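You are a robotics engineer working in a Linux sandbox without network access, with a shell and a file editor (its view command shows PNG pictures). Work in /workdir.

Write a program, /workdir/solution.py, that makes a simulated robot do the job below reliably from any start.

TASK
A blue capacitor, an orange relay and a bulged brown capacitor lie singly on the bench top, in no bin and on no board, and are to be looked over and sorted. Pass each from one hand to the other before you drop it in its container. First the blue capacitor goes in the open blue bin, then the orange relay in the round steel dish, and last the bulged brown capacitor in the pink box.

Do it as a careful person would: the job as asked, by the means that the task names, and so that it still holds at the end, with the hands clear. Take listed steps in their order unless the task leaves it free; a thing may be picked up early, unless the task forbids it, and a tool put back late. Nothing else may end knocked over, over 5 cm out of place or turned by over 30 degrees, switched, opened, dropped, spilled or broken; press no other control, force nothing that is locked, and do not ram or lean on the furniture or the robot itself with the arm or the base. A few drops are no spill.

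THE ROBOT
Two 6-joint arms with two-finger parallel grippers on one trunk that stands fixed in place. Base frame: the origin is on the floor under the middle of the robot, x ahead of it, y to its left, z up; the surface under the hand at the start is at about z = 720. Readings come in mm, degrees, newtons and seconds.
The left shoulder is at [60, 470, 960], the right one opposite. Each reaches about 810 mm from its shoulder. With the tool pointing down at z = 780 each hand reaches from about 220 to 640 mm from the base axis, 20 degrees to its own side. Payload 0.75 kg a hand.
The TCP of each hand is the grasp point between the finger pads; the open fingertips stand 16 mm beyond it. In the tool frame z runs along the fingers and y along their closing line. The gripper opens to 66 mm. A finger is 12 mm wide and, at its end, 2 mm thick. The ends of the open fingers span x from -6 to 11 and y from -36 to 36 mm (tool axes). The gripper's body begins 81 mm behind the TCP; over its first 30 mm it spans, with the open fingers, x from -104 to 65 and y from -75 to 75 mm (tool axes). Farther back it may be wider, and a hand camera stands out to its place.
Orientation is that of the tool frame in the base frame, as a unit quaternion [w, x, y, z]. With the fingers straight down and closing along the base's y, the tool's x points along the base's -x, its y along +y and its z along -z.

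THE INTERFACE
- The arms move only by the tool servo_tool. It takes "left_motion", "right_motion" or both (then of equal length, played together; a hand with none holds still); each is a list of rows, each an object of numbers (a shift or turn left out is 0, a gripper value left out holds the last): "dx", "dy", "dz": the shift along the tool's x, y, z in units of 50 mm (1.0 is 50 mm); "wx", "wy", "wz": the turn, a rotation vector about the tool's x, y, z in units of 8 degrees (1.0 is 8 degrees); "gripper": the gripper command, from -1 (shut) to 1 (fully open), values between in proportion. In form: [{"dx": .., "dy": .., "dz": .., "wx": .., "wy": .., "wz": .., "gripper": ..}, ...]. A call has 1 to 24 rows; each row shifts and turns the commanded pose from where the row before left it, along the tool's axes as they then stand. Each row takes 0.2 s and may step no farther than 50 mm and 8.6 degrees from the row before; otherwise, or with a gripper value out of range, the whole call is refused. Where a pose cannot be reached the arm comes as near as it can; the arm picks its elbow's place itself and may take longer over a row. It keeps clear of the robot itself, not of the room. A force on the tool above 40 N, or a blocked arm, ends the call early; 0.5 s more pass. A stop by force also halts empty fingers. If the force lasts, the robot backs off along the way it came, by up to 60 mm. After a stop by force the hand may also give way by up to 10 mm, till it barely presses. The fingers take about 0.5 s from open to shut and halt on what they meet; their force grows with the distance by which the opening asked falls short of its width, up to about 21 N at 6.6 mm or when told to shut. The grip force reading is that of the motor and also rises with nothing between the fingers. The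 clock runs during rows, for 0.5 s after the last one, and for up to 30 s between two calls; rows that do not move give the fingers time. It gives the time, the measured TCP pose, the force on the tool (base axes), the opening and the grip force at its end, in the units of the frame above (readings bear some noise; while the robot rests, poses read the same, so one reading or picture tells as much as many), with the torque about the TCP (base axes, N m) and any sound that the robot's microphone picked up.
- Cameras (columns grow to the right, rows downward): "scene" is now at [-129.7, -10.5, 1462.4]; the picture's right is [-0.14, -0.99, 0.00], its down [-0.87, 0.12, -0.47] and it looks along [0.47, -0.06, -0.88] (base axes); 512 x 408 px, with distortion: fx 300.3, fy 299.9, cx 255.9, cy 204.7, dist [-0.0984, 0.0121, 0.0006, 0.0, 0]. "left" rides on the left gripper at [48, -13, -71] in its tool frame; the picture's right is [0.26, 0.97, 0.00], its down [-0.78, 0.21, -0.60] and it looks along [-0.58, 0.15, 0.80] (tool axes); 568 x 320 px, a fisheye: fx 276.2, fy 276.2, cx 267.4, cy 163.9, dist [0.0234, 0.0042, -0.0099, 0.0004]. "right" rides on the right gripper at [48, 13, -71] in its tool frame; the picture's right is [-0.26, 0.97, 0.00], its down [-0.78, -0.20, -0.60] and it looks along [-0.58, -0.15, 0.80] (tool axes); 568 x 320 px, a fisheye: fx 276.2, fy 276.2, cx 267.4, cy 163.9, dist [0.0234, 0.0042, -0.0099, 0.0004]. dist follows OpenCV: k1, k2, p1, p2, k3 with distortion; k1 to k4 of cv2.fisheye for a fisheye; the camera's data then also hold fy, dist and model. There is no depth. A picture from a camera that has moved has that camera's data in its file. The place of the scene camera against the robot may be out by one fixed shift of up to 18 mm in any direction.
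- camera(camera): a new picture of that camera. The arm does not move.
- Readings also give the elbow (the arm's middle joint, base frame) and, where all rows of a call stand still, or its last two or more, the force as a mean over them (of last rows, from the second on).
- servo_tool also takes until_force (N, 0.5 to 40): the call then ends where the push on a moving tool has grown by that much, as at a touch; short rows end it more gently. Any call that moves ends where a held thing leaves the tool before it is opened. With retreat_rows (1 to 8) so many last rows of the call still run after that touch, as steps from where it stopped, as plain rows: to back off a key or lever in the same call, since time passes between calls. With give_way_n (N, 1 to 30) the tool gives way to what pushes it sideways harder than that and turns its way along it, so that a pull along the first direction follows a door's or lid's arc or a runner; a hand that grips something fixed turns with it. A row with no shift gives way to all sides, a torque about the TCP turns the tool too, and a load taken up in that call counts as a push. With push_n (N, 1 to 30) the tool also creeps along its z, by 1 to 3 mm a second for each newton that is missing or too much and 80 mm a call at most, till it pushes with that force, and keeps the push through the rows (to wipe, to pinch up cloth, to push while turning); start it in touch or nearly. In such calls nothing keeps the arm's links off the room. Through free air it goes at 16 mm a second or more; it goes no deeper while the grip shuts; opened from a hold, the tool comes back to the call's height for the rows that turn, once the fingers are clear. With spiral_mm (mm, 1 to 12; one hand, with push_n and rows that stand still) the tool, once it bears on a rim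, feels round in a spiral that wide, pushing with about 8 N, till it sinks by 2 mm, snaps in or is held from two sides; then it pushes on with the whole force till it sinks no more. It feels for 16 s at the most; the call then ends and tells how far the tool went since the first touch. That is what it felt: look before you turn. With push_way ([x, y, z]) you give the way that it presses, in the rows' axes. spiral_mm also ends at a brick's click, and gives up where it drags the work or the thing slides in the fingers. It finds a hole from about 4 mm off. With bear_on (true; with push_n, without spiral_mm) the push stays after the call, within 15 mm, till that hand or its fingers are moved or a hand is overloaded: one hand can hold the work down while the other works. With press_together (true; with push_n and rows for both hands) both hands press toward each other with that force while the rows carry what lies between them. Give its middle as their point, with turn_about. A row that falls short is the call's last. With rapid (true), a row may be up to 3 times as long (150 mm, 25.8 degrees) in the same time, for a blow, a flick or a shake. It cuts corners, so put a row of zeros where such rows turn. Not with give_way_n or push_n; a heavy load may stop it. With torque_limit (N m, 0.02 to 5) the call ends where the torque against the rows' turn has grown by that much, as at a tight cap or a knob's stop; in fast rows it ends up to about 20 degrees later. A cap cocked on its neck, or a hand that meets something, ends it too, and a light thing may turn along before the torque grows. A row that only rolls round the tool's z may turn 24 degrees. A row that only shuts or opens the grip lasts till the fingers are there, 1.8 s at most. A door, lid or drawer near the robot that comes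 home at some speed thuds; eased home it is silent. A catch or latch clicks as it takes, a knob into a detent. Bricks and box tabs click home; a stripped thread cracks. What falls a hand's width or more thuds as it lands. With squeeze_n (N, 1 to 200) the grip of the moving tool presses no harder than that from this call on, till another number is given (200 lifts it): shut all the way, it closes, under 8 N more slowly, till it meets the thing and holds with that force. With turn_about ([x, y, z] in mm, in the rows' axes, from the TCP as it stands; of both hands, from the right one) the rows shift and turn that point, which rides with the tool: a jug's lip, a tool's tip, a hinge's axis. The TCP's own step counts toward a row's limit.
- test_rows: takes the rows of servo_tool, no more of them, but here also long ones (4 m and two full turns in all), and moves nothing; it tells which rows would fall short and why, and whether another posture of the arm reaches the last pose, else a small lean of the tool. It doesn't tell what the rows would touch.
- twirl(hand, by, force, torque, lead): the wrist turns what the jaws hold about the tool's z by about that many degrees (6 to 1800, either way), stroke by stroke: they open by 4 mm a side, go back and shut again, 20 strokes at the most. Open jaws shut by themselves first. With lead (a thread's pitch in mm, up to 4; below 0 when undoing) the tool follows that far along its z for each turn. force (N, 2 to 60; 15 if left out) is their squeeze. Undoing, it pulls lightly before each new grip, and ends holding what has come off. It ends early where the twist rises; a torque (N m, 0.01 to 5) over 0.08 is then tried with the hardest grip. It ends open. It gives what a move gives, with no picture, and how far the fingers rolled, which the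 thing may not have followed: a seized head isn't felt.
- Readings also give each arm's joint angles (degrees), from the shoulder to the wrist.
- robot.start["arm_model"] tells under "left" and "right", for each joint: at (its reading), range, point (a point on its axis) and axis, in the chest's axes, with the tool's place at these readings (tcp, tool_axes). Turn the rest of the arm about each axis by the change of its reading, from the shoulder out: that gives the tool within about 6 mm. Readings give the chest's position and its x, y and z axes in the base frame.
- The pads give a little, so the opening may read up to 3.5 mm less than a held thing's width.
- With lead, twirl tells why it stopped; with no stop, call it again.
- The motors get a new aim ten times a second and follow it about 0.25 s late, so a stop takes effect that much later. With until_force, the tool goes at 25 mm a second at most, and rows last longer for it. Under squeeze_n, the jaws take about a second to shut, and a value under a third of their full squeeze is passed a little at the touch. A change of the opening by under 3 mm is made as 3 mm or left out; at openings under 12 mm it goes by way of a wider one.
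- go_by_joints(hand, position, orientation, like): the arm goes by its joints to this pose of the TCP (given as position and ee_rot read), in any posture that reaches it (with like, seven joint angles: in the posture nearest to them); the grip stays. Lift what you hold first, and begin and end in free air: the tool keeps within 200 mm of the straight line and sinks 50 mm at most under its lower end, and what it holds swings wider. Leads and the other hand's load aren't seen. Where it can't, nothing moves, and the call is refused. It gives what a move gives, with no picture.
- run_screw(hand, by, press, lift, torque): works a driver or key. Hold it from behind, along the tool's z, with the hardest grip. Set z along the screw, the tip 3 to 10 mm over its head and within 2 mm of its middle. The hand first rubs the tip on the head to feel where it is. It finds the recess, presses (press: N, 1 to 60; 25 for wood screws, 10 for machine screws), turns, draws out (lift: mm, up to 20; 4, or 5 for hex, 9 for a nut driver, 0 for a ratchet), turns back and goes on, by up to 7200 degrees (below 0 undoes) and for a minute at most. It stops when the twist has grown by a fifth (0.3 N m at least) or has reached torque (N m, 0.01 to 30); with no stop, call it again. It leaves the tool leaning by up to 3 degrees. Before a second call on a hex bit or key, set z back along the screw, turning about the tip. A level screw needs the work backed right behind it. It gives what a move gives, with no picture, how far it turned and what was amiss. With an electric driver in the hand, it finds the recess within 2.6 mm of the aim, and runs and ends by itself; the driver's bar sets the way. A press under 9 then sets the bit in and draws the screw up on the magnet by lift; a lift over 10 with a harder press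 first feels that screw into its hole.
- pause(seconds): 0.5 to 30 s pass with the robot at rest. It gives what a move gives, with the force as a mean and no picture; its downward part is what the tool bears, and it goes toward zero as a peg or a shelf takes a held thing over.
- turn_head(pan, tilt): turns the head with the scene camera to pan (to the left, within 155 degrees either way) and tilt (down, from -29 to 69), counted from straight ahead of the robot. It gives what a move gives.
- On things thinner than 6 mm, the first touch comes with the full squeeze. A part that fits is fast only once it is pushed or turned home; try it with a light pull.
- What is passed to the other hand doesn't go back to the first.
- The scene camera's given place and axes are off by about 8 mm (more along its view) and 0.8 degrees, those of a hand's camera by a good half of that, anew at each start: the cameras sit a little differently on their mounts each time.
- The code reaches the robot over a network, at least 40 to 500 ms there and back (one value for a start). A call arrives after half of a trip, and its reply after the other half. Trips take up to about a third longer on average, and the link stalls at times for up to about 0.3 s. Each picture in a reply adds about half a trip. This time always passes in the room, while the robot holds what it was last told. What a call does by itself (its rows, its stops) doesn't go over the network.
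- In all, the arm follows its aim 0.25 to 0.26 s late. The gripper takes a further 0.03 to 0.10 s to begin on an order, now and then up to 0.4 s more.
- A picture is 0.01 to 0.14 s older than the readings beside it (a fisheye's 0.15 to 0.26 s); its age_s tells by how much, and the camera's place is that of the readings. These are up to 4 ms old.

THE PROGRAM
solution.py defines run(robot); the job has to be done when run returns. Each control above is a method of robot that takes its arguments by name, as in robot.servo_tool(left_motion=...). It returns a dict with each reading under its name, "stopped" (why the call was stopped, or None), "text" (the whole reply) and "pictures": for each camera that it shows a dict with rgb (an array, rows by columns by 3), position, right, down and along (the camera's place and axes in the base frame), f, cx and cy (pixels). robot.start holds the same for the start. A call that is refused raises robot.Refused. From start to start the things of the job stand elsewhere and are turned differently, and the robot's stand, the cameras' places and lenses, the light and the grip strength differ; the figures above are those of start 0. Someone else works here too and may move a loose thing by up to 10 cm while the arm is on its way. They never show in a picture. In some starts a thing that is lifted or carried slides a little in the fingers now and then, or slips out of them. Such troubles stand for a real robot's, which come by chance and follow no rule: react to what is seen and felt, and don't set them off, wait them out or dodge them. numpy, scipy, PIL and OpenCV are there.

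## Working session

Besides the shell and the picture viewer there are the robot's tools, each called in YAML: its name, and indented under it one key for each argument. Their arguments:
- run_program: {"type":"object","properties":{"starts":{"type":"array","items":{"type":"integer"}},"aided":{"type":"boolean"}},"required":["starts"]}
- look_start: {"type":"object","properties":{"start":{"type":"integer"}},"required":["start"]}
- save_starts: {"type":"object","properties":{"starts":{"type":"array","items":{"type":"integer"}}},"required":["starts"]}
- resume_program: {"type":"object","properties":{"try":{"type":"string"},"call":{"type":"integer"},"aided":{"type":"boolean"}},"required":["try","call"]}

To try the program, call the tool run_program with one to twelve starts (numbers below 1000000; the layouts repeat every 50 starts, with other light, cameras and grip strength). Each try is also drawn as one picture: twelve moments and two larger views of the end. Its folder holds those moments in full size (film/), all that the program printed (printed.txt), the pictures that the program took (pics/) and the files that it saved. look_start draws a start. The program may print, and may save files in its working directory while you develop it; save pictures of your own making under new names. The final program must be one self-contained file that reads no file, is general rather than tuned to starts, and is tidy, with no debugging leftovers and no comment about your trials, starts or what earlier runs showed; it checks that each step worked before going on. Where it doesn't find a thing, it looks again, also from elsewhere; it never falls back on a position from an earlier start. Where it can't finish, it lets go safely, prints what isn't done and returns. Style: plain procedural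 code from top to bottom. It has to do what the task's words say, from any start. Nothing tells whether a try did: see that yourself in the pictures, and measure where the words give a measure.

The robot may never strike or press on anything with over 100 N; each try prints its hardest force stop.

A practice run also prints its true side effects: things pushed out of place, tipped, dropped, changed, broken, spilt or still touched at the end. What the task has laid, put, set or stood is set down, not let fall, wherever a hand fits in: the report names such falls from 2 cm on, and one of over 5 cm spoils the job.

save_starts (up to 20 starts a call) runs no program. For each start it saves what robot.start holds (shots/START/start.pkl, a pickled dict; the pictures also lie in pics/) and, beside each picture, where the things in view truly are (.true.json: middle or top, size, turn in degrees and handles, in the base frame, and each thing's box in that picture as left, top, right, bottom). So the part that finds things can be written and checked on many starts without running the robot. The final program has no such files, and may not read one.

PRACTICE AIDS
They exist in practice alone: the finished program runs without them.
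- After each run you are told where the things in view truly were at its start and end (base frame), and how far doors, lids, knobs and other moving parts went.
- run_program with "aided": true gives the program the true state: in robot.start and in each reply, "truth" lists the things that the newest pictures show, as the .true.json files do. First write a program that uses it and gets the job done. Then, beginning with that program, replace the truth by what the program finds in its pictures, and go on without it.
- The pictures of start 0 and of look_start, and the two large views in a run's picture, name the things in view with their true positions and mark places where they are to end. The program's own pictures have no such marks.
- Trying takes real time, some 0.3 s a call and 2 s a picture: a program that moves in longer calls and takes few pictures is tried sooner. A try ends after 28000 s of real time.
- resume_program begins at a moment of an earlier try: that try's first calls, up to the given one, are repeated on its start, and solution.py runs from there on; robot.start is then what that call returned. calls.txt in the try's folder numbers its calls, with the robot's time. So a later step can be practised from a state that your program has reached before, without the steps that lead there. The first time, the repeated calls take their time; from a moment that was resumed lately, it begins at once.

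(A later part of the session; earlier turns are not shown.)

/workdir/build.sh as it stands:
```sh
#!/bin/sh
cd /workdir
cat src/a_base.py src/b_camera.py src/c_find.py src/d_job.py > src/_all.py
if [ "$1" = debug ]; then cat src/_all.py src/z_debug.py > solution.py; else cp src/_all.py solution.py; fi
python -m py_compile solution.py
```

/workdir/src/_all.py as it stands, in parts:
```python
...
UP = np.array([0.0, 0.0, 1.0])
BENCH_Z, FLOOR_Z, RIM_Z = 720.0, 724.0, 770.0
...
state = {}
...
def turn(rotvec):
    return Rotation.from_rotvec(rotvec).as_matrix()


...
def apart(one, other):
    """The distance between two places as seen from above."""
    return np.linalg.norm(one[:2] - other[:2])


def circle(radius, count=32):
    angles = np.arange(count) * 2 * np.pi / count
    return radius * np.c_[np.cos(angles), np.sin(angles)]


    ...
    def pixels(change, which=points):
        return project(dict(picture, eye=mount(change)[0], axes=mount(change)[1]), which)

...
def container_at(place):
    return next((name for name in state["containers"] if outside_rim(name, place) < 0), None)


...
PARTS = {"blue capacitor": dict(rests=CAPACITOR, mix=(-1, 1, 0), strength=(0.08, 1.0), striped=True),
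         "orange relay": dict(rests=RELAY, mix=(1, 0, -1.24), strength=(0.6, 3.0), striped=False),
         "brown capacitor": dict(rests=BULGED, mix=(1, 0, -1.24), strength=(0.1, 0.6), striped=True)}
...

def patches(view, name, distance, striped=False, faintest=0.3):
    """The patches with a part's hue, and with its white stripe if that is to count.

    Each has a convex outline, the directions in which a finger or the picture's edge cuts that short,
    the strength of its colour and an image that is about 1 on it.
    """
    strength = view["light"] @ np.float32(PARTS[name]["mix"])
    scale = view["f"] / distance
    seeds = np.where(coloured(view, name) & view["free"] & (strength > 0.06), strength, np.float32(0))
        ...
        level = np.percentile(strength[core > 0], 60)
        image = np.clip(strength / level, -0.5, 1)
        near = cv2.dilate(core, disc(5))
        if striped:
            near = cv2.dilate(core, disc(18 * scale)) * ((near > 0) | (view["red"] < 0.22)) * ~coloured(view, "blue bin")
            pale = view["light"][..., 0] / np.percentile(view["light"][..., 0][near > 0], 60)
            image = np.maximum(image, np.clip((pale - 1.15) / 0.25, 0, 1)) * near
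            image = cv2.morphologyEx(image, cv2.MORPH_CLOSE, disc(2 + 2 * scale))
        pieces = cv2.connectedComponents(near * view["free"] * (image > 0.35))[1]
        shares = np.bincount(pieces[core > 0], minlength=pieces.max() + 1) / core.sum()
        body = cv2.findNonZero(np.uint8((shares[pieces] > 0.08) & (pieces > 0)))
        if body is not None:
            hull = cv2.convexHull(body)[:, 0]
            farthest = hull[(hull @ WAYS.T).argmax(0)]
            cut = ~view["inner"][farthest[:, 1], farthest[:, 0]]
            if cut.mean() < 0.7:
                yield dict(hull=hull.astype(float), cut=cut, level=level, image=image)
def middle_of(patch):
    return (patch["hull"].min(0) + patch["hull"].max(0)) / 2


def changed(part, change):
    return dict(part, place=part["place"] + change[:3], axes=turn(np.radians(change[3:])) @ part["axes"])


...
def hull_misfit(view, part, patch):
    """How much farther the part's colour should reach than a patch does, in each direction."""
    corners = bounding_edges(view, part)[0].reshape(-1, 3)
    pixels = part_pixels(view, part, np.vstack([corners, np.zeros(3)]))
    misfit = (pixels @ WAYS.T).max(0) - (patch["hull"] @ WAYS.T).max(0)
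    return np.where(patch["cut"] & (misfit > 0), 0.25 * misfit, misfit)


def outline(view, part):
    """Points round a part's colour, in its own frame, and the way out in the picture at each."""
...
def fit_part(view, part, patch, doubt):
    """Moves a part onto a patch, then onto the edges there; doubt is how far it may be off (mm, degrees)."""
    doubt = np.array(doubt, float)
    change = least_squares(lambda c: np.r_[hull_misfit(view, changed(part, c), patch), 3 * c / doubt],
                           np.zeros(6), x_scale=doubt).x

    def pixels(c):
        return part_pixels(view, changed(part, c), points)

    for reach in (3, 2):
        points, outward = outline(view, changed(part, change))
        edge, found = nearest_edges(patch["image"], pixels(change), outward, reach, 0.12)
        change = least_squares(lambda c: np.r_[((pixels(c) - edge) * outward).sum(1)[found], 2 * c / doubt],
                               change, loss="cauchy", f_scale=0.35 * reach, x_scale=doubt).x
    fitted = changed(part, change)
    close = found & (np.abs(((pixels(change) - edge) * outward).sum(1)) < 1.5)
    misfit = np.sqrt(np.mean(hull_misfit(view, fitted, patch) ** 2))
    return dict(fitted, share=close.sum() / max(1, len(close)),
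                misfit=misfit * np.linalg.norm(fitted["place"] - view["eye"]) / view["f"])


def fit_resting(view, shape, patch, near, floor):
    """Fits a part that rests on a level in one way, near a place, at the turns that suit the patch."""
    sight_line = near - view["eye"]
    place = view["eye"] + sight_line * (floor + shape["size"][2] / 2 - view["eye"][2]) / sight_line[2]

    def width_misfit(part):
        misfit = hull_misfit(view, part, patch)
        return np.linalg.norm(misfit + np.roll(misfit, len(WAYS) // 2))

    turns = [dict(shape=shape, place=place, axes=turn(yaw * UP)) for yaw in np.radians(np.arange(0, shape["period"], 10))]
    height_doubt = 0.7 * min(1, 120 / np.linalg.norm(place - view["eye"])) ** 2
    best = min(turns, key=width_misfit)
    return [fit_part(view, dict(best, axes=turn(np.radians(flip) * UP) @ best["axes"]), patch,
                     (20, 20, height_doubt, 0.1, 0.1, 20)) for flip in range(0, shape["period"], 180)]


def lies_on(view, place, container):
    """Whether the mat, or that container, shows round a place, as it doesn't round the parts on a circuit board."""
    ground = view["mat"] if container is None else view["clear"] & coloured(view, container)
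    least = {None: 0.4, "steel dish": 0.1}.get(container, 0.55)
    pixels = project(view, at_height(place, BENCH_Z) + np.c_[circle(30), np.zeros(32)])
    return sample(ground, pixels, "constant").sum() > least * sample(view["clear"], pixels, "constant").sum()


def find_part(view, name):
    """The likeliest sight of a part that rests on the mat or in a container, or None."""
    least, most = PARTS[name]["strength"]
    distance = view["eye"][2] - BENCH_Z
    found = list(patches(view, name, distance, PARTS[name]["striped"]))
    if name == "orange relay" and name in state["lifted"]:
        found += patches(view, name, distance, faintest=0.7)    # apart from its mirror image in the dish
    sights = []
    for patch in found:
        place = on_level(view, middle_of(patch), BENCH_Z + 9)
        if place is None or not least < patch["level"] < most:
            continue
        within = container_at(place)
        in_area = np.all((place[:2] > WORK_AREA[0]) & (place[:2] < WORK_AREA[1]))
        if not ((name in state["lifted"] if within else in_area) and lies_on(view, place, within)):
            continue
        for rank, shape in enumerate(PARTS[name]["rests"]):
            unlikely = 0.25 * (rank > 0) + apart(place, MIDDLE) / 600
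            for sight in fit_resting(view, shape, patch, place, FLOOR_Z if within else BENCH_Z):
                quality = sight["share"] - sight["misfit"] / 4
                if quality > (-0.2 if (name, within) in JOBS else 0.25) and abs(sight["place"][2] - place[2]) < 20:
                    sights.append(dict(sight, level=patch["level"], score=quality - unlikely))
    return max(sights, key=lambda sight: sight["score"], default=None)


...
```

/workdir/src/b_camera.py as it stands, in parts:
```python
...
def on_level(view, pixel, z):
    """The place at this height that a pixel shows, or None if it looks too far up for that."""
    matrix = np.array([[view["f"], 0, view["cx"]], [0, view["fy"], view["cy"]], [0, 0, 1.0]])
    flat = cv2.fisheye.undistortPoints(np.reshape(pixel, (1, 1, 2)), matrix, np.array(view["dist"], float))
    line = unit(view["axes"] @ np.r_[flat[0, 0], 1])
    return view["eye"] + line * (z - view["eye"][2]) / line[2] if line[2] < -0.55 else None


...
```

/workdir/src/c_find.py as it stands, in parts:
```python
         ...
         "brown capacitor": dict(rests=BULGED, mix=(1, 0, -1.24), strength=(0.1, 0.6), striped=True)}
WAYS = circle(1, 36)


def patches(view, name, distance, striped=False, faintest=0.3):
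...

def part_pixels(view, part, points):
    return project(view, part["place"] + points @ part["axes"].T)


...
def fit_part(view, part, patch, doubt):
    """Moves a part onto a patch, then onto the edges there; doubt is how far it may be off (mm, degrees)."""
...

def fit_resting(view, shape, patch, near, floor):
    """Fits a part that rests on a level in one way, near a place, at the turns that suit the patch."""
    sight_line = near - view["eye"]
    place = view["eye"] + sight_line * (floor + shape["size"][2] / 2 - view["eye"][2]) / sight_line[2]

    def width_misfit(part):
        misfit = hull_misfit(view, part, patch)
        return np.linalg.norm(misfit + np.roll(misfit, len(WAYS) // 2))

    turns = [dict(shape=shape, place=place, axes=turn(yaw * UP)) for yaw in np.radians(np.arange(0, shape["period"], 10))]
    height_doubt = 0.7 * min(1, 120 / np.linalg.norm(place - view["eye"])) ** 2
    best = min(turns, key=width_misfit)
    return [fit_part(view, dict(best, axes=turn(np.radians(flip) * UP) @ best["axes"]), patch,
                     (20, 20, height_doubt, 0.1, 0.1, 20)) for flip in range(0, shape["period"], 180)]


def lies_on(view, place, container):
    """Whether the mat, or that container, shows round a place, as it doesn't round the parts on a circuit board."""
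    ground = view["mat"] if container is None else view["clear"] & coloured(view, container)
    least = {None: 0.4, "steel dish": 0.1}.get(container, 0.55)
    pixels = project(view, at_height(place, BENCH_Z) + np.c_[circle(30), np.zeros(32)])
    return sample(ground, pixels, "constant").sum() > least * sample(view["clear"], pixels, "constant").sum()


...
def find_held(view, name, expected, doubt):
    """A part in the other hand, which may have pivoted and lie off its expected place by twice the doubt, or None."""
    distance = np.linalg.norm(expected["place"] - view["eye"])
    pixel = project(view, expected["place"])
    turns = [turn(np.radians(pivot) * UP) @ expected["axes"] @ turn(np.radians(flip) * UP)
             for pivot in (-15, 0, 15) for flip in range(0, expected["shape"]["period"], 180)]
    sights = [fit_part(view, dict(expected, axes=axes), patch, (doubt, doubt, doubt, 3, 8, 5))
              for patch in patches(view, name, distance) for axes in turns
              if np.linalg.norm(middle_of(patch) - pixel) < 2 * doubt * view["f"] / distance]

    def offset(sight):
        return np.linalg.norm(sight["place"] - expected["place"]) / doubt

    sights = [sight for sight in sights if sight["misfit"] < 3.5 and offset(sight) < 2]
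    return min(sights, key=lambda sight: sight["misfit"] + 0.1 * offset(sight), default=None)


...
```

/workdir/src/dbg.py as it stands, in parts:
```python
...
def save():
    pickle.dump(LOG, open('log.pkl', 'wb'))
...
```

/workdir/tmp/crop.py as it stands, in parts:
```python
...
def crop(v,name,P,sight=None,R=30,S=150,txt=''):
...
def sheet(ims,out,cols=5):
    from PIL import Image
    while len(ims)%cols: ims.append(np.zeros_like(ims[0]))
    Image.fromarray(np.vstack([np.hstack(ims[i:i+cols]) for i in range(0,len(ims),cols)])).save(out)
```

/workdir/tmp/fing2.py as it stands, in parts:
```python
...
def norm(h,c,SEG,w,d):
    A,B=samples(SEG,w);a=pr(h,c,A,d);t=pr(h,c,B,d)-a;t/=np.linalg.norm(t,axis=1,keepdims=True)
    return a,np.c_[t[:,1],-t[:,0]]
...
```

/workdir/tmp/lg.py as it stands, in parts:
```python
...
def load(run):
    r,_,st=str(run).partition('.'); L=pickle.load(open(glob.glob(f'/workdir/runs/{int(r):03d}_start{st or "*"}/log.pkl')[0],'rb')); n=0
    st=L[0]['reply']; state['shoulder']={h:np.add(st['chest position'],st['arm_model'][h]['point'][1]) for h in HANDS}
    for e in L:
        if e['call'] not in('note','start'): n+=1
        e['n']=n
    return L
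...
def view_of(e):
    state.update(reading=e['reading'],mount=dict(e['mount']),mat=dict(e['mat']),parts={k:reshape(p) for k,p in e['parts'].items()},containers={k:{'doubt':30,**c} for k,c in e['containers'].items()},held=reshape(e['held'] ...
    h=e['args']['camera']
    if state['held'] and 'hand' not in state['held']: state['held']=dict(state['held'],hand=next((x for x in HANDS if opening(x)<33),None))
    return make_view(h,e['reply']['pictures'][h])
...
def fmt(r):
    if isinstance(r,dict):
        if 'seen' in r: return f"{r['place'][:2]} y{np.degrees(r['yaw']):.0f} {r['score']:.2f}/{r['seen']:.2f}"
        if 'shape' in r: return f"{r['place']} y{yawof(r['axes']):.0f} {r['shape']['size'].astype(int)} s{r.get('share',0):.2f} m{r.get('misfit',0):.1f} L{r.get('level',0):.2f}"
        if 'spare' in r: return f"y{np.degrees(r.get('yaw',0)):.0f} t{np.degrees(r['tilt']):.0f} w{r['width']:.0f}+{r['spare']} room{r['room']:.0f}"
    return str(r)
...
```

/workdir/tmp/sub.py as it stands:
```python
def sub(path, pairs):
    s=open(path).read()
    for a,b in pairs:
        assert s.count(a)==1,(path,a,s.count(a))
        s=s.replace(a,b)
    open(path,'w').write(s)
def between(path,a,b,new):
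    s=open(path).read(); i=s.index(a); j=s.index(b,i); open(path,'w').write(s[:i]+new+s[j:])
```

View /workdir/tmp/d.png

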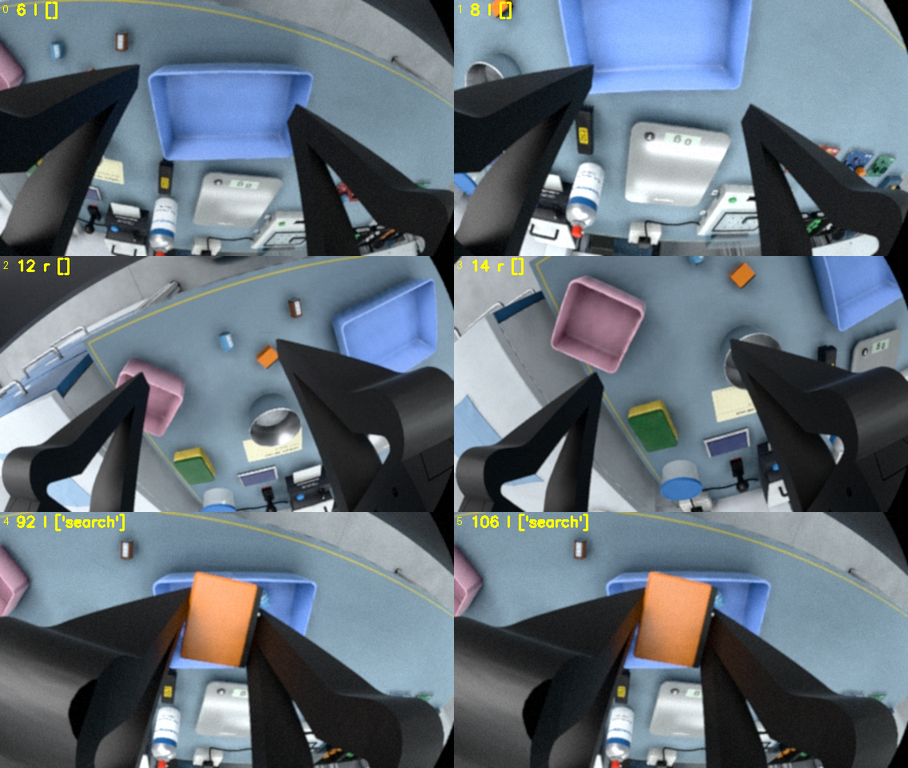

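View /workdir/tmp/a.png

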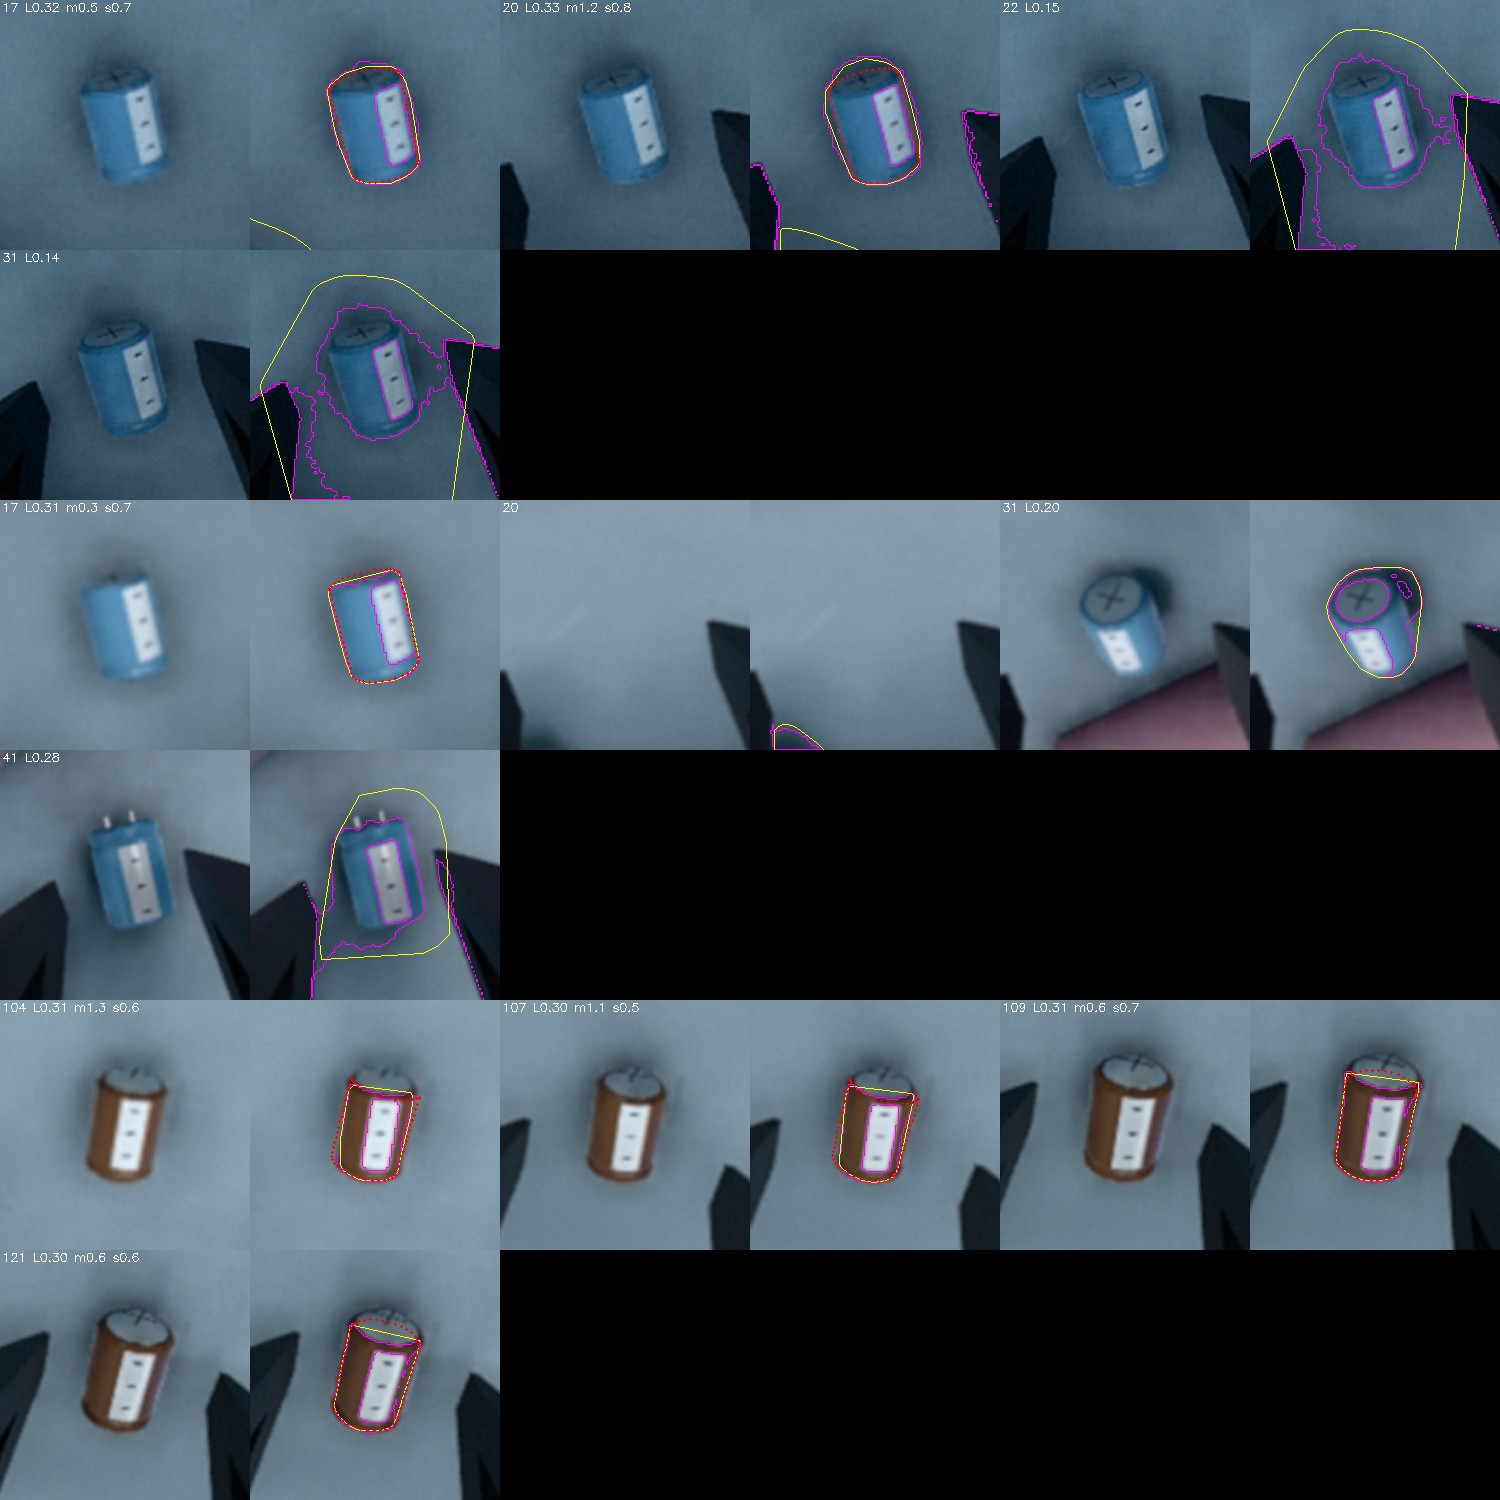

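```bash
cd /workdir; cat tmp/all.py; cat > tmp/e.py <<'EOF'
exec(open('/workdir/tmp/sub.py').read())
sub('src/c_find.py',[
('''    height_doubt = 0.7 * min(1, 120 / np.linalg.norm(place - view["eye"])) ** 2
''',''),
("(20, 20, height_doubt, 0.1, 0.1, 20)","(20, 20, 0.03, 0.03, 0.03, 20)"),
(''' and abs(sight["place"][2] - place[2]) < 20:''',':'),
('''    found = list(patches(view, name, distance, PARTS[name]["striped"]))
    if name == "orange relay" and name in state["lifted"]:
        found += patches(view, name, distance, faintest=0.7)    # apart from its mirror image in the dish
    sights = []
    for patch in found:
''','''    sights = []
    # The stricter patches leave out tinted shadows and mirror images.
    for patch in [*patches(view, name, distance, PARTS[name]["striped"]), *patches(view, name, distance, False, 0.65)]:
'''),
("* (image > 0.35))[1]","* (image > faintest))[1]"),
("faintest=0.3)","faintest=0.33)"),
('''    close = found & (np.abs(((pixels(change) - edge) * outward).sum(1)) < 1.5)
    misfit = np.sqrt(np.mean(hull_misfit(view, fitted, patch) ** 2))
    return dict(fitted, share=close.sum() / max(1, len(close)),
                misfit=misfit * np.linalg.norm(fitted["place"] - view["eye"]) / view["f"])
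''','''    close = found & (np.abs(((pixels(change) - edge) * outward).sum(1)) < 1.5 * coarse)
    misfit = np.sqrt(np.mean(hull_misfit(view, fitted, patch) ** 2))
    return dict(fitted, share=close.sum() / max(1, len(close)), misfit=misfit / scale)
'''),
('''    for reach in (3, 2):
        points, outward = outline(view, changed(part, change))
''','''    scale = view["f"] / np.linalg.norm(part["place"] + change[:3] - view["eye"])
    coarse = max(1, 0.6 * scale)
    for reach in (3 * coarse, 2 * coarse):
        points, outward = outline(view, changed(part, change))
''')])
EOF
cp src/_all.py tmp/old_all.py; python tmp/e.py; ./build.sh debug
cat > tmp/all2.py <<'EOF'
# refit all bench looks of the runs with the current code; compare with what the run found
exec(open('/workdir/tmp/lg.py').read().split("if __name__")[0])
from multiprocessing import Pool
def job(run):
    cv2.setNumThreads(1); L=load(run); out=[]
    for i,e in enumerate(L):
        if e['call']=='camera' and e['stack'][-1:] not in (['reach_in'],['put_in']):
            old={}
            for x in L[i+1:]:
                if x['call']!='note': break
                if x['name']=='find_part': old[x['args'][0]]=x['result']
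            v=view_of(e); tgt=next((x['args'][1] for x in L[i:] if x['call']=='note' and x['name'] in('descend','hover')),None)
            for name in old:
                k=find_part(v,name); p=e['parts'].get(name)
                out.append(dict(run=run,n=e['n'],name=name,where=(e['stack'] or [''])[-1],target=name==tgt,old=old[name],new=k,prev=p,eye=v['eye'],lifted=name in e.get('lifted',())))
    return out
runs=[f"{int(d[:3])}.{d.split('start')[1]}" for d in sorted(__import__('os').listdir('/workdir/runs')) if int(d[:3]) in map(int,sys.argv[1].split(','))]
with Pool(6) as p: res=sum(p.map(job,runs,1),[])
pickle.dump(res,open('/workdir/tmp/res.pkl','wb'))
EOF
cat > tmp/rep.py <<'EOF'
exec(open('/workdir/tmp/lg.py').read().split("if __name__")[0])
res=pickle.load(open('/workdir/tmp/res.pkl','rb'))
q=lambda k:k['share']-k['misfit']/4
for name in PARTS:
    for where in ('descend','hover','other'):
        R=[r for r in res if r['name']==name and ((r['where']==where and r['target']) if where!='other' else not (r['where'] in('descend','hover') and r['target']))]
        both=[r for r in R if r['old'] and r['new']]; d=np.array([apart(r['old']['place'],r['new']['place']) for r in both])
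        print(name[:6],where,len(R),'old',sum(bool(r['old']) for r in R),'new',sum(bool(r['new']) for r in R),'shift',np.percentile(d,[50,90,100]),'q',np.percentile([q(r['new']) for r in R if r['new']],[0,10,50]).round(2).tolist(),'other rest',sum(r['new']['shape']['size'][0]<20 or r['new']['shape']['size'][2]>20 for r in R if r['new']))
        if where!='other': print('   miss',[f"{r['run']}:{r['n']}" for r in R if not r['new']][:14],'jump',[f"{r['run']}:{r['n']}" for r in R if r['new'] and where=='descend' and 6<apart(r['new']['place'],r['prev']['place'])<30][:14])
    print('   far',[f"{r['run']}:{r['n']} {r['new']['place'][:2].round()} q{q(r['new']):.2f}" for r in res if r['name']==name and r['new'] and not r['lifted'] and r['prev'] and apart(r['new']['place'],r['prev']['place'])>50][:12])
EOF
nproc; time python tmp/all2.py 15,16,17; python tmp/rep.py
```

```text
# refit every bench look of the given runs
exec(open('/workdir/tmp/lg.py').read().split("if __name__")[0])
for run in sys.argv[1].split(','):
  L=load(run); print(run)
  for i,e in enumerate(L):
    if e['call']=='camera' and e['stack'][-1:]!=['reach_in']:
        v=view_of(e); o=[]
        for n in PARTS:
            k=find_part(v,n)
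            if k: o.append(f"{n[:2]} {k['place'].round().astype(int)} y{yawof(k['axes']):.0f}{'*' if k['shape'] is not PARTS[n]['rests'][0] else ''} s{k['share']:.2f} m{k['misfit']:.1f}")
        if o: print(' ',e['n'],e['args']['camera'][0],(e['stack']or[''])[-1][:4],' | '.join(o))
2
blue c descend 109 old 69 new 106 shift [0.1 0.7 2.3] q [0.42, 0.5, 0.69] other rest 0
   miss ['17.12:20', '17.12:31', '17.15:40'] jump []
blue c hover 57 old 57 new 57 shift [0.1 0.3 2.5] q [0.27, 0.55, 0.64] other rest 0
   miss [] jump []
blue c other 377 old 66 new 143 shift [0.1 0.9 1.3] q [-0.2, -0.08, 0.36] other rest 2
   far ['17.12:12 [281. -98.] q0.76', '17.12:24 [ 320. -140.] q0.41']
orange descend 35 old 34 new 34 shift [0.6 2.3 5.3] q [0.39, 0.5, 0.6] other rest 0
   miss ['15.5:63'] jump []
orange hover 24 old 22 new 23 shift [ 0.   0.6 12.9] q [0.27, 0.39, 0.6] other rest 0
   miss ['16.10:59'] jump []
orange other 410 old 116 new 131 shift [ 0.   1.  15.8] q [-0.19, -0.13, 0.47] other rest 37
   far ['15.5:67 [375.  43.] q0.52', '16.10:68 [366.  22.] q0.69']
brown  descend 62 old 50 new 52 shift [ 2.5  9.6 10.6] q [0.25, 0.28, 0.38] other rest 0
   miss ['17.17:179', '17.17:192', '17.17:224', '17.17:242', '17.17:284', '17.17:292', '17.17:321', '17.17:427', '17.17:434', '17.17:480'] jump ['15.2:176', '16.7:108', '16.9:123']
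brown  hover 75 old 38 new 46 shift [0.1 1.1 5.4] q [0.25, 0.26, 0.3] other rest 0
   miss ['17.17:99', '17.17:148', '17.17:153', '17.17:166', '17.17:176', '17.17:183', '17.17:228', '17.17:233', '17.17:266', '17.17:288', '17.17:296', '17.17:301', '17.17:306', '17.17:311'] jump []
brown  other 359 old 156 new 162 shift [0.4 1.2 5.2] q [0.01, 0.32, 0.52] other rest 0
   far []
real	2m45.300s
user	4m43.164s
sys	0m0.877s
```

```bash
cd /workdir; cat > tmp/cv2_.py <<'EOF'
# usage: name RUN:call ... -> crops with best fit whatever its quality
exec(open('/workdir/tmp/lg.py').read().split("if __name__")[0])
name=[n for n in PARTS if n.startswith(sys.argv[1])][0]; ims=[]; LL={}
for spec in sys.argv[2:]:
    run,n=spec.split(':'); L=LL.get(run) or LL.setdefault(run,load(run)); e=next(e for e in L if e['call']=='camera' and e['n']==int(n))
    v=view_of(e); P=state['parts'][name]['place']; d=v['eye'][2]-BENCH_Z; S=[]
    for j,patch in enumerate([list(patches(v,name,d,PARTS[name]['striped'])),list(patches(v,name,d,False,0.65))]):
        for p in patch:
            pl=on_level(v,middle_of(p),BENCH_Z+9)
            if pl is not None and apart(pl,P)<40: S+=[dict(s,j=j,on=lies_on(v,pl,container_at(pl)),level=p['level']) for s in fit_resting(v,PARTS[name]['rests'][0],p,pl,BENCH_Z)]
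    k=max(S,key=lambda s:s['share']-s['misfit']/4,default=None)
    print(spec,fmt(k),k and (k['j'],k['on']),'eye z %.0f'%v['eye'][2],'found' if find_part(v,name) else 'NONE')
    ims.append(crop(v,name,k['place'] if k else P,k,R=24,S=220,txt=spec))
sheet(ims,'/workdir/tmp/a.png',3)
EOF
python tmp/cv2_.py br 17.17:99 17.17:148 17.17:179 17.17:192 15.2:176 16.7:108 16.9:123 17.17:109 17.18:110
```

```text
17.17:99 [296.5 -53.6 729. ] y174 [28 18 18] s0.57 m1.3 L0.31 (0, np.True_) eye z 889 NONE
17.17:148 [296.5 -53.3 729. ] y174 [28 18 18] s0.53 m1.3 L0.32 (0, np.True_) eye z 895 NONE
17.17:179 [297.7 -52.1 729. ] y-175 [28 18 18] s0.58 m1.5 L0.31 (0, np.True_) eye z 865 NONE
17.17:192 [297.9 -52.  729. ] y174 [28 18 18] s0.55 m1.4 L0.33 (0, np.True_) eye z 865 NONE
15.2:176 [304.3  52.  729. ] y171 [28 18 18] s0.58 m1.1 L0.36 (0, np.True_) eye z 828 found
16.7:108 [304.5  51.1 729. ] y-175 [28 18 18] s0.52 m0.5 L0.30 (0, np.True_) eye z 810 found
16.9:123 [259.5  12.5 729. ] y176 [28 18 18] s0.80 m1.7 L0.44 (1, np.True_) eye z 834 found
17.17:109 [299.1 -50.  729. ] y-180 [28 18 18] s0.60 m1.1 L0.31 (0, np.True_) eye z 834 foundTraceback (most recent call last):
  File "/workdir/tmp/cv2_.py", line 5, in <module>
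    run,n=spec.split(':'); L=LL.get(run) or LL.setdefault(run,load(run)); e=next(e for e in L if e['call']=='camera' and e['n']==int(n))
                                                                            ~~~~^^^^^^^^^^^^^^^^^^^^^^^^^^^^^^^^^^^^^^^^^^^^^^^^^^^^^^^^
StopIteration
```

View /workdir/tmp/a.png

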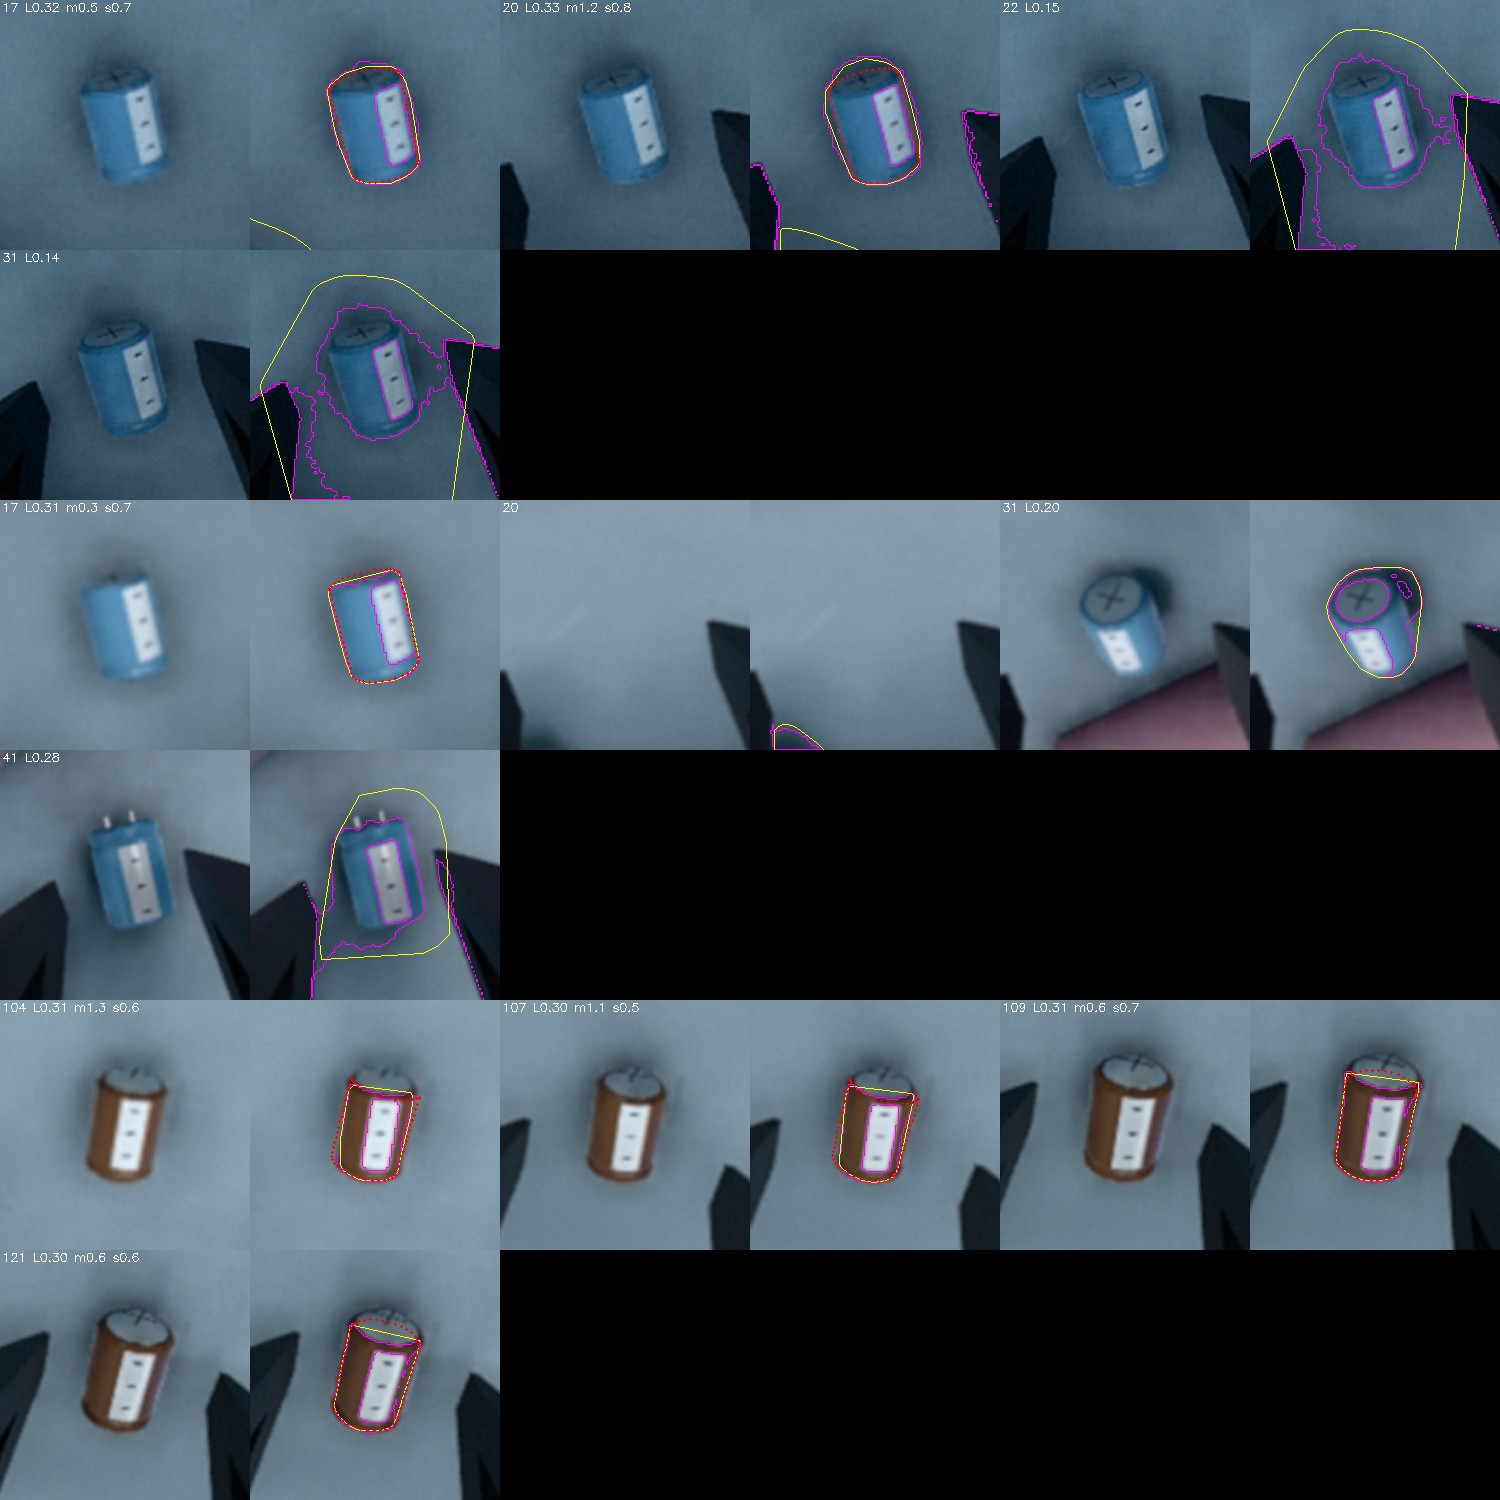

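```bash
cd /workdir; cat > tmp/e.py <<'EOF'
exec(open('/workdir/tmp/sub.py').read())
between('src/c_find.py','def fit_resting(','def lies_on(','''def fit_resting(view, shape, patch, near, floor):
    """Fits of a part that rests on a level in one way, near a place, at the turns that suit the patch.

    A part that looks a little too large or too small may leave that level in the fit, and is put back on it after.
    """
    height = floor + shape["size"][2] / 2

    def on_floor(place):
        return view["eye"] + (place - view["eye"]) * (height - view["eye"][2]) / (place[2] - view["eye"][2])

    def width_misfit(part):
        misfit = hull_misfit(view, part, patch)
        return np.linalg.norm(misfit + np.roll(misfit, len(WAYS) // 2))

    yaws = np.radians(np.arange(0, shape["period"], 10))
    best = min((dict(shape=shape, place=on_floor(near), axes=turn(yaw * UP)) for yaw in yaws), key=width_misfit)
    fits = [fit_part(view, dict(best, axes=axes), patch, (20, 20, 1, 0.1, 0.1, 20)) for axes in end_for_end(best)]
    return [dict(fit, place=on_floor(fit["place"])) for fit in fits if abs(fit["place"][2] - height) < 22]


''')
sub('src/c_find.py',[('''def part_pixels(''','''def end_for_end(part):
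    """A part's axes, and those of the part turned end for end if it then looks different."""
    return [part["axes"] @ turn(np.radians(flip) * UP) for flip in range(0, part["shape"]["period"], 180)]


def part_pixels('''),
('''    turns = [turn(np.radians(pivot) * UP) @ expected["axes"] @ turn(np.radians(flip) * UP)
             for pivot in (-15, 0, 15) for flip in range(0, expected["shape"]["period"], 180)]
''','''    turns = [turn(np.radians(pivot) * UP) @ axes for pivot in (-15, 0, 15) for axes in end_for_end(expected)]
'''),
("else 0.25):","else LEAST_QUALITY):"),("WAYS = circle(1, 36)\n","WAYS = circle(1, 36)\nLEAST_QUALITY = 0.25\n")])
EOF
python tmp/e.py; ./build.sh debug; sed -i 's/^def job(run):/LEAST_QUALITY=-0.2\ndef job(run):/; s/Pool(6)/Pool(2)/' tmp/all2.py; time python tmp/all2.py 14,15,16,17; python tmp/rep.py
```

```text
blue c descend 135 old 95 new 134 shift [0.1 0.5 1.7] q [-0.17, 0.56, 0.7] other rest 1
   miss ['17.15:40'] jump []
blue c hover 71 old 70 new 71 shift [0.1 0.3 3.9] q [0.42, 0.58, 0.67] other rest 0
   miss [] jump []
blue c other 683 old 103 new 317 shift [  0.2   1.1 530.2] q [-0.2, 0.06, 0.45] other rest 7
   far ['17.12:12 [281. -98.] q0.76', '17.12:24 [ 320. -140.] q0.42', '17.19:14 [392.   6.] q-0.11']
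orange descend 53 old 52 new 53 shift [ 0.8  2.2 21.5] q [0.11, 0.43, 0.7] other rest 3
   miss [] jump ['17.19:66', '17.19:68']
orange hover 33 old 31 new 33 shift [ 0.1  2.7 15. ] q [0.27, 0.39, 0.64] other rest 6
   miss [] jump []
orange other 721 old 172 new 232 shift [ 0.1  3.7 15.9] q [-0.2, -0.13, 0.46] other rest 50
   far ['15.5:67 [375.  43.] q0.53', '16.10:68 [366.  22.] q0.66', '16.9:53 [311.   2.] q-0.20']
brown  descend 74 old 62 new 74 shift [2.4 6.1 8.3] q [0.48, 0.57, 0.69] other rest 0
   miss [] jump ['14.5:158', '14.5:160', '15.2:176']
brown  hover 85 old 45 new 83 shift [1.6 2.5 8.6] q [-0.16, 0.74, 0.78] other rest 0
   miss ['14.5:140', '14.5:145'] jump []
brown  other 669 old 279 new 338 shift [0.6 1.4 6.9] q [-0.19, 0.02, 0.55] other rest 0
   far ['17.11:123 [515. 145.] q-0.06']
real	4m56.126s
user	8m51.110s
sys	0m1.139s
```

```bash
cd /workdir; cat > tmp/rep2.py <<'EOF'
exec(open('/workdir/tmp/lg.py').read().split("if __name__")[0])
res=pickle.load(open('/workdir/tmp/res.pkl','rb'))
q=lambda k:k['share']-k['misfit']/4
for r in res:
    k=r['new']
    if k and r['target'] and r['where'] in('descend','hover') and (k['shape']['size'][0]<20 or k['shape']['size'][2]>20 or q(k)<0.35 or (r['old'] and r['name'][0]=='o' and apart(k['place'],r['old']['place'])>3)): print(r['run'],r['n'],r['name'][:4],fmt(k),'| old',fmt(r['old']))
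EOF
python tmp/rep2.py | cut -c1-150; python tmp/cv2_.py or 17.19:64 17.19:66 17.19:68 >/dev/null; cp tmp/a.png tmp/a1.png;  python tmp/cv2_.py bl 17.15:40 17.12:31 17.15:22;  python - <<'EOF'
from PIL import Image; import numpy as np
Image.fromarray(np.vstack([np.array(Image.open(f'/workdir/tmp/a{i}.png')) for i in (1,'')])).save('/workdir/tmp/c.png')
EOF
```

```text
14.4 116 oran [330.3   8.1 727.5] y17 [24 29 15] s0.79 m2.1 L1.42 | old [330.8   5.4 734.4] y-164 [24 15 29] s0.69 m1.3 L1.42
14.4 241 oran [334.1  -3.6 734.5] y-167 [24 15 29] s0.70 m1.0 L1.40 | old [334.1  -3.5 734.4] y-167 [24 15 29] s0.70 m1.4 L1.40
14.4 362 oran [330.5  -4.6 734.5] y-167 [24 15 29] s0.69 m1.0 L1.41 | old [330.5  -4.5 734.3] y-167 [24 15 29] s0.68 m1.3 L1.41
14.4 488 oran [333.7  -5.3 734.5] y-166 [24 15 29] s0.69 m0.9 L1.40 | old [333.6  -5.2 734.2] y-166 [24 15 29] s0.69 m1.3 L1.39
14.4 494 oran [334.7  -4.5 727.5] y14 [24 29 15] s0.77 m1.8 L1.15 | old [335.2  -2.4 726.4] y14 [24 29 15] s0.65 m0.8 L1.15
14.5 150 brow [302.1  45.  729. ] y-171 [28 18 18] s0.48 m2.1 L0.44 | old None
14.5 155 brow [303.8  44.4 729. ] y-2 [28 18 18] s0.61 m3.1 L0.44 | old [312.   47.  709.7] y180 [28 18 18] s0.77 m1.1 L0.43
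14.6 63 oran [368.6 -53.  727.5] y-148 [24 29 15] s0.80 m2.1 L1.37 | old [366.8 -49.6 734. ] y-148 [24 29 15] s0.80 m2.0 L1.37
15.5 63 oran [372.6  27.  734.5] y-121 [24 15 29] s0.46 m1.4 L1.09 | old None
16.10 55 oran [323.2 -67.5 727.5] y32 [24 29 15] s0.83 m1.6 L1.46 | old [316.2 -54.4 738.3] y32 [24 29 15] s0.83 m1.5 L1.46
16.10 59 oran [317.  -63.5 732. ] y31 [15 29 24] s0.67 m1.3 L1.09 | old None
16.7 59 oran [368.3  -3.7 734.5] y-143 [24 15 29] s0.76 m1.1 L1.26 | old [370.1  -4.7 727.5] y36 [24 29 15] s0.68 m1.1 L1.26
17.12 20 blue [ 311.8 -129.1  734. ] y-1 [18 18 28] s0.23 m1.6 L0.22 | old None
17.12 104 oran [310.8 -68.3 727.5] y34 [24 29 15] s0.87 m0.8 L1.19 | old [308.3 -66.2 735.5] y36 [24 29 15] s0.80 m1.3 L1.19
17.14 57 oran [358.9 -63.3 734.5] y27 [24 15 29] s0.81 m1.2 L1.49 | old [361.  -68.1 727.5] y-152 [24 29 15] s0.67 m1.0 L1.49
17.14 62 oran [366.  -67.7 727.5] y29 [24 29 15] s0.82 m1.4 L1.19 | old [364.9 -64.4 730. ] y-151 [24 29 15] s0.65 m0.7 L1.19
17.17 63 oran [ 371.6 -107.   727.5] y31 [24 29 15] s0.81 m1.3 L0.92 | old [ 367.4 -101.1  732.6] y31 [24 29 15] s0.81 m1.2 L0.92
17.19 66 oran [309.1 -81.4 734.5] y119 [24 15 29] s1.00 m1.3 L1.45 | old [318.7 -97.5 731.4] y29 [24 29 15] s0.80 m1.8 L1.43
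17.19 68 oran [307.9 -81.  734.5] y119 [24 15 29] s1.00 m1.6 L1.41 | old [319.3 -99.2 729.8] y29 [24 29 15] s0.80 m1.6 L1.34
17.15:40 None None eye z 834 NONE
17.12:31 [ 320.7 -135.9  729. ] y84 [28 18 18] s0.97 m2.2 L0.25 (1, np.True_) eye z 814 found
17.15:22 [ 273.8 -111.6  729. ] y-4 [28 18 18] s0.88 m0.8 L0.35 (1, np.True_) eye z 834 foundTraceback (most recent call last):
  File "/workdir/tmp/cv2_.py", line 5, in <module>
    run,n=spec.split(':'); L=LL.get(run) or LL.setdefault(run,load(run)); e=next(e for e in L if e['call']=='camera' and e['n']==int(n))
                                                                            ~~~~^^^^^^^^^^^^^^^^^^^^^^^^^^^^^^^^^^^^^^^^^^^^^^^^^^^^^^^^
StopIteration
Traceback (most recent call last):
  File "<stdin>", line 2, in <module>
ValueError: all the input array dimensions except for the concatenation axis must match exactly, but along dimension 1, the array at index 0 has size 1500 and the array at index 1 has size 1320
```

View /workdir/tmp/c.png

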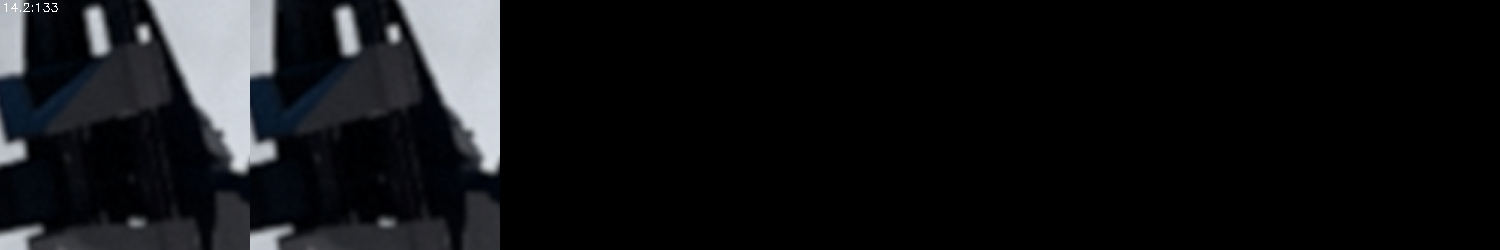

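```bash
cd /workdir; python tmp/cv2_.py or 17.19:66 17.19:68 16.7:59 17.14:57 14.4:241 16.10:55 | cut -c1-120; cp tmp/a.png tmp/a1.png;  python tmp/cv2_.py bl 17.15:40 17.12:31 17.15:22 >/dev/null;  python - <<'EOF'
from PIL import Image; import numpy as np
Image.fromarray(np.vstack([np.array(Image.open(f'/workdir/tmp/a{i}.png')) for i in (1,'')])).save('/workdir/tmp/c.png')
EOF
```

```text
17.19:66 [ 321.2 -101.6  727.5] y29 [24 29 15] s0.81 m1.9 L1.43 (0, np.True_) eye z 821 found
17.19:68 [318.9 -98.1 727.5] y-151 [24 29 15] s0.80 m2.4 L1.35 (0, np.True_) eye z 800 found
16.7:59 [368.8  -3.9 727.5] y36 [24 29 15] s0.77 m2.2 L1.26 (0, np.True_) eye z 880 found
17.14:57 [361.1 -66.4 727.5] y-152 [24 29 15] s0.80 m2.2 L1.49 (0, np.True_) eye z 875 found
14.4:241 [334.2  -1.6 727.5] y14 [24 29 15] s0.75 m2.6 L1.40 (0, np.True_) eye z 885 found
16.10:55 [323.2 -67.5 727.5] y32 [24 29 15] s0.83 m1.6 L1.46 (0, np.True_) eye z 834 found
```

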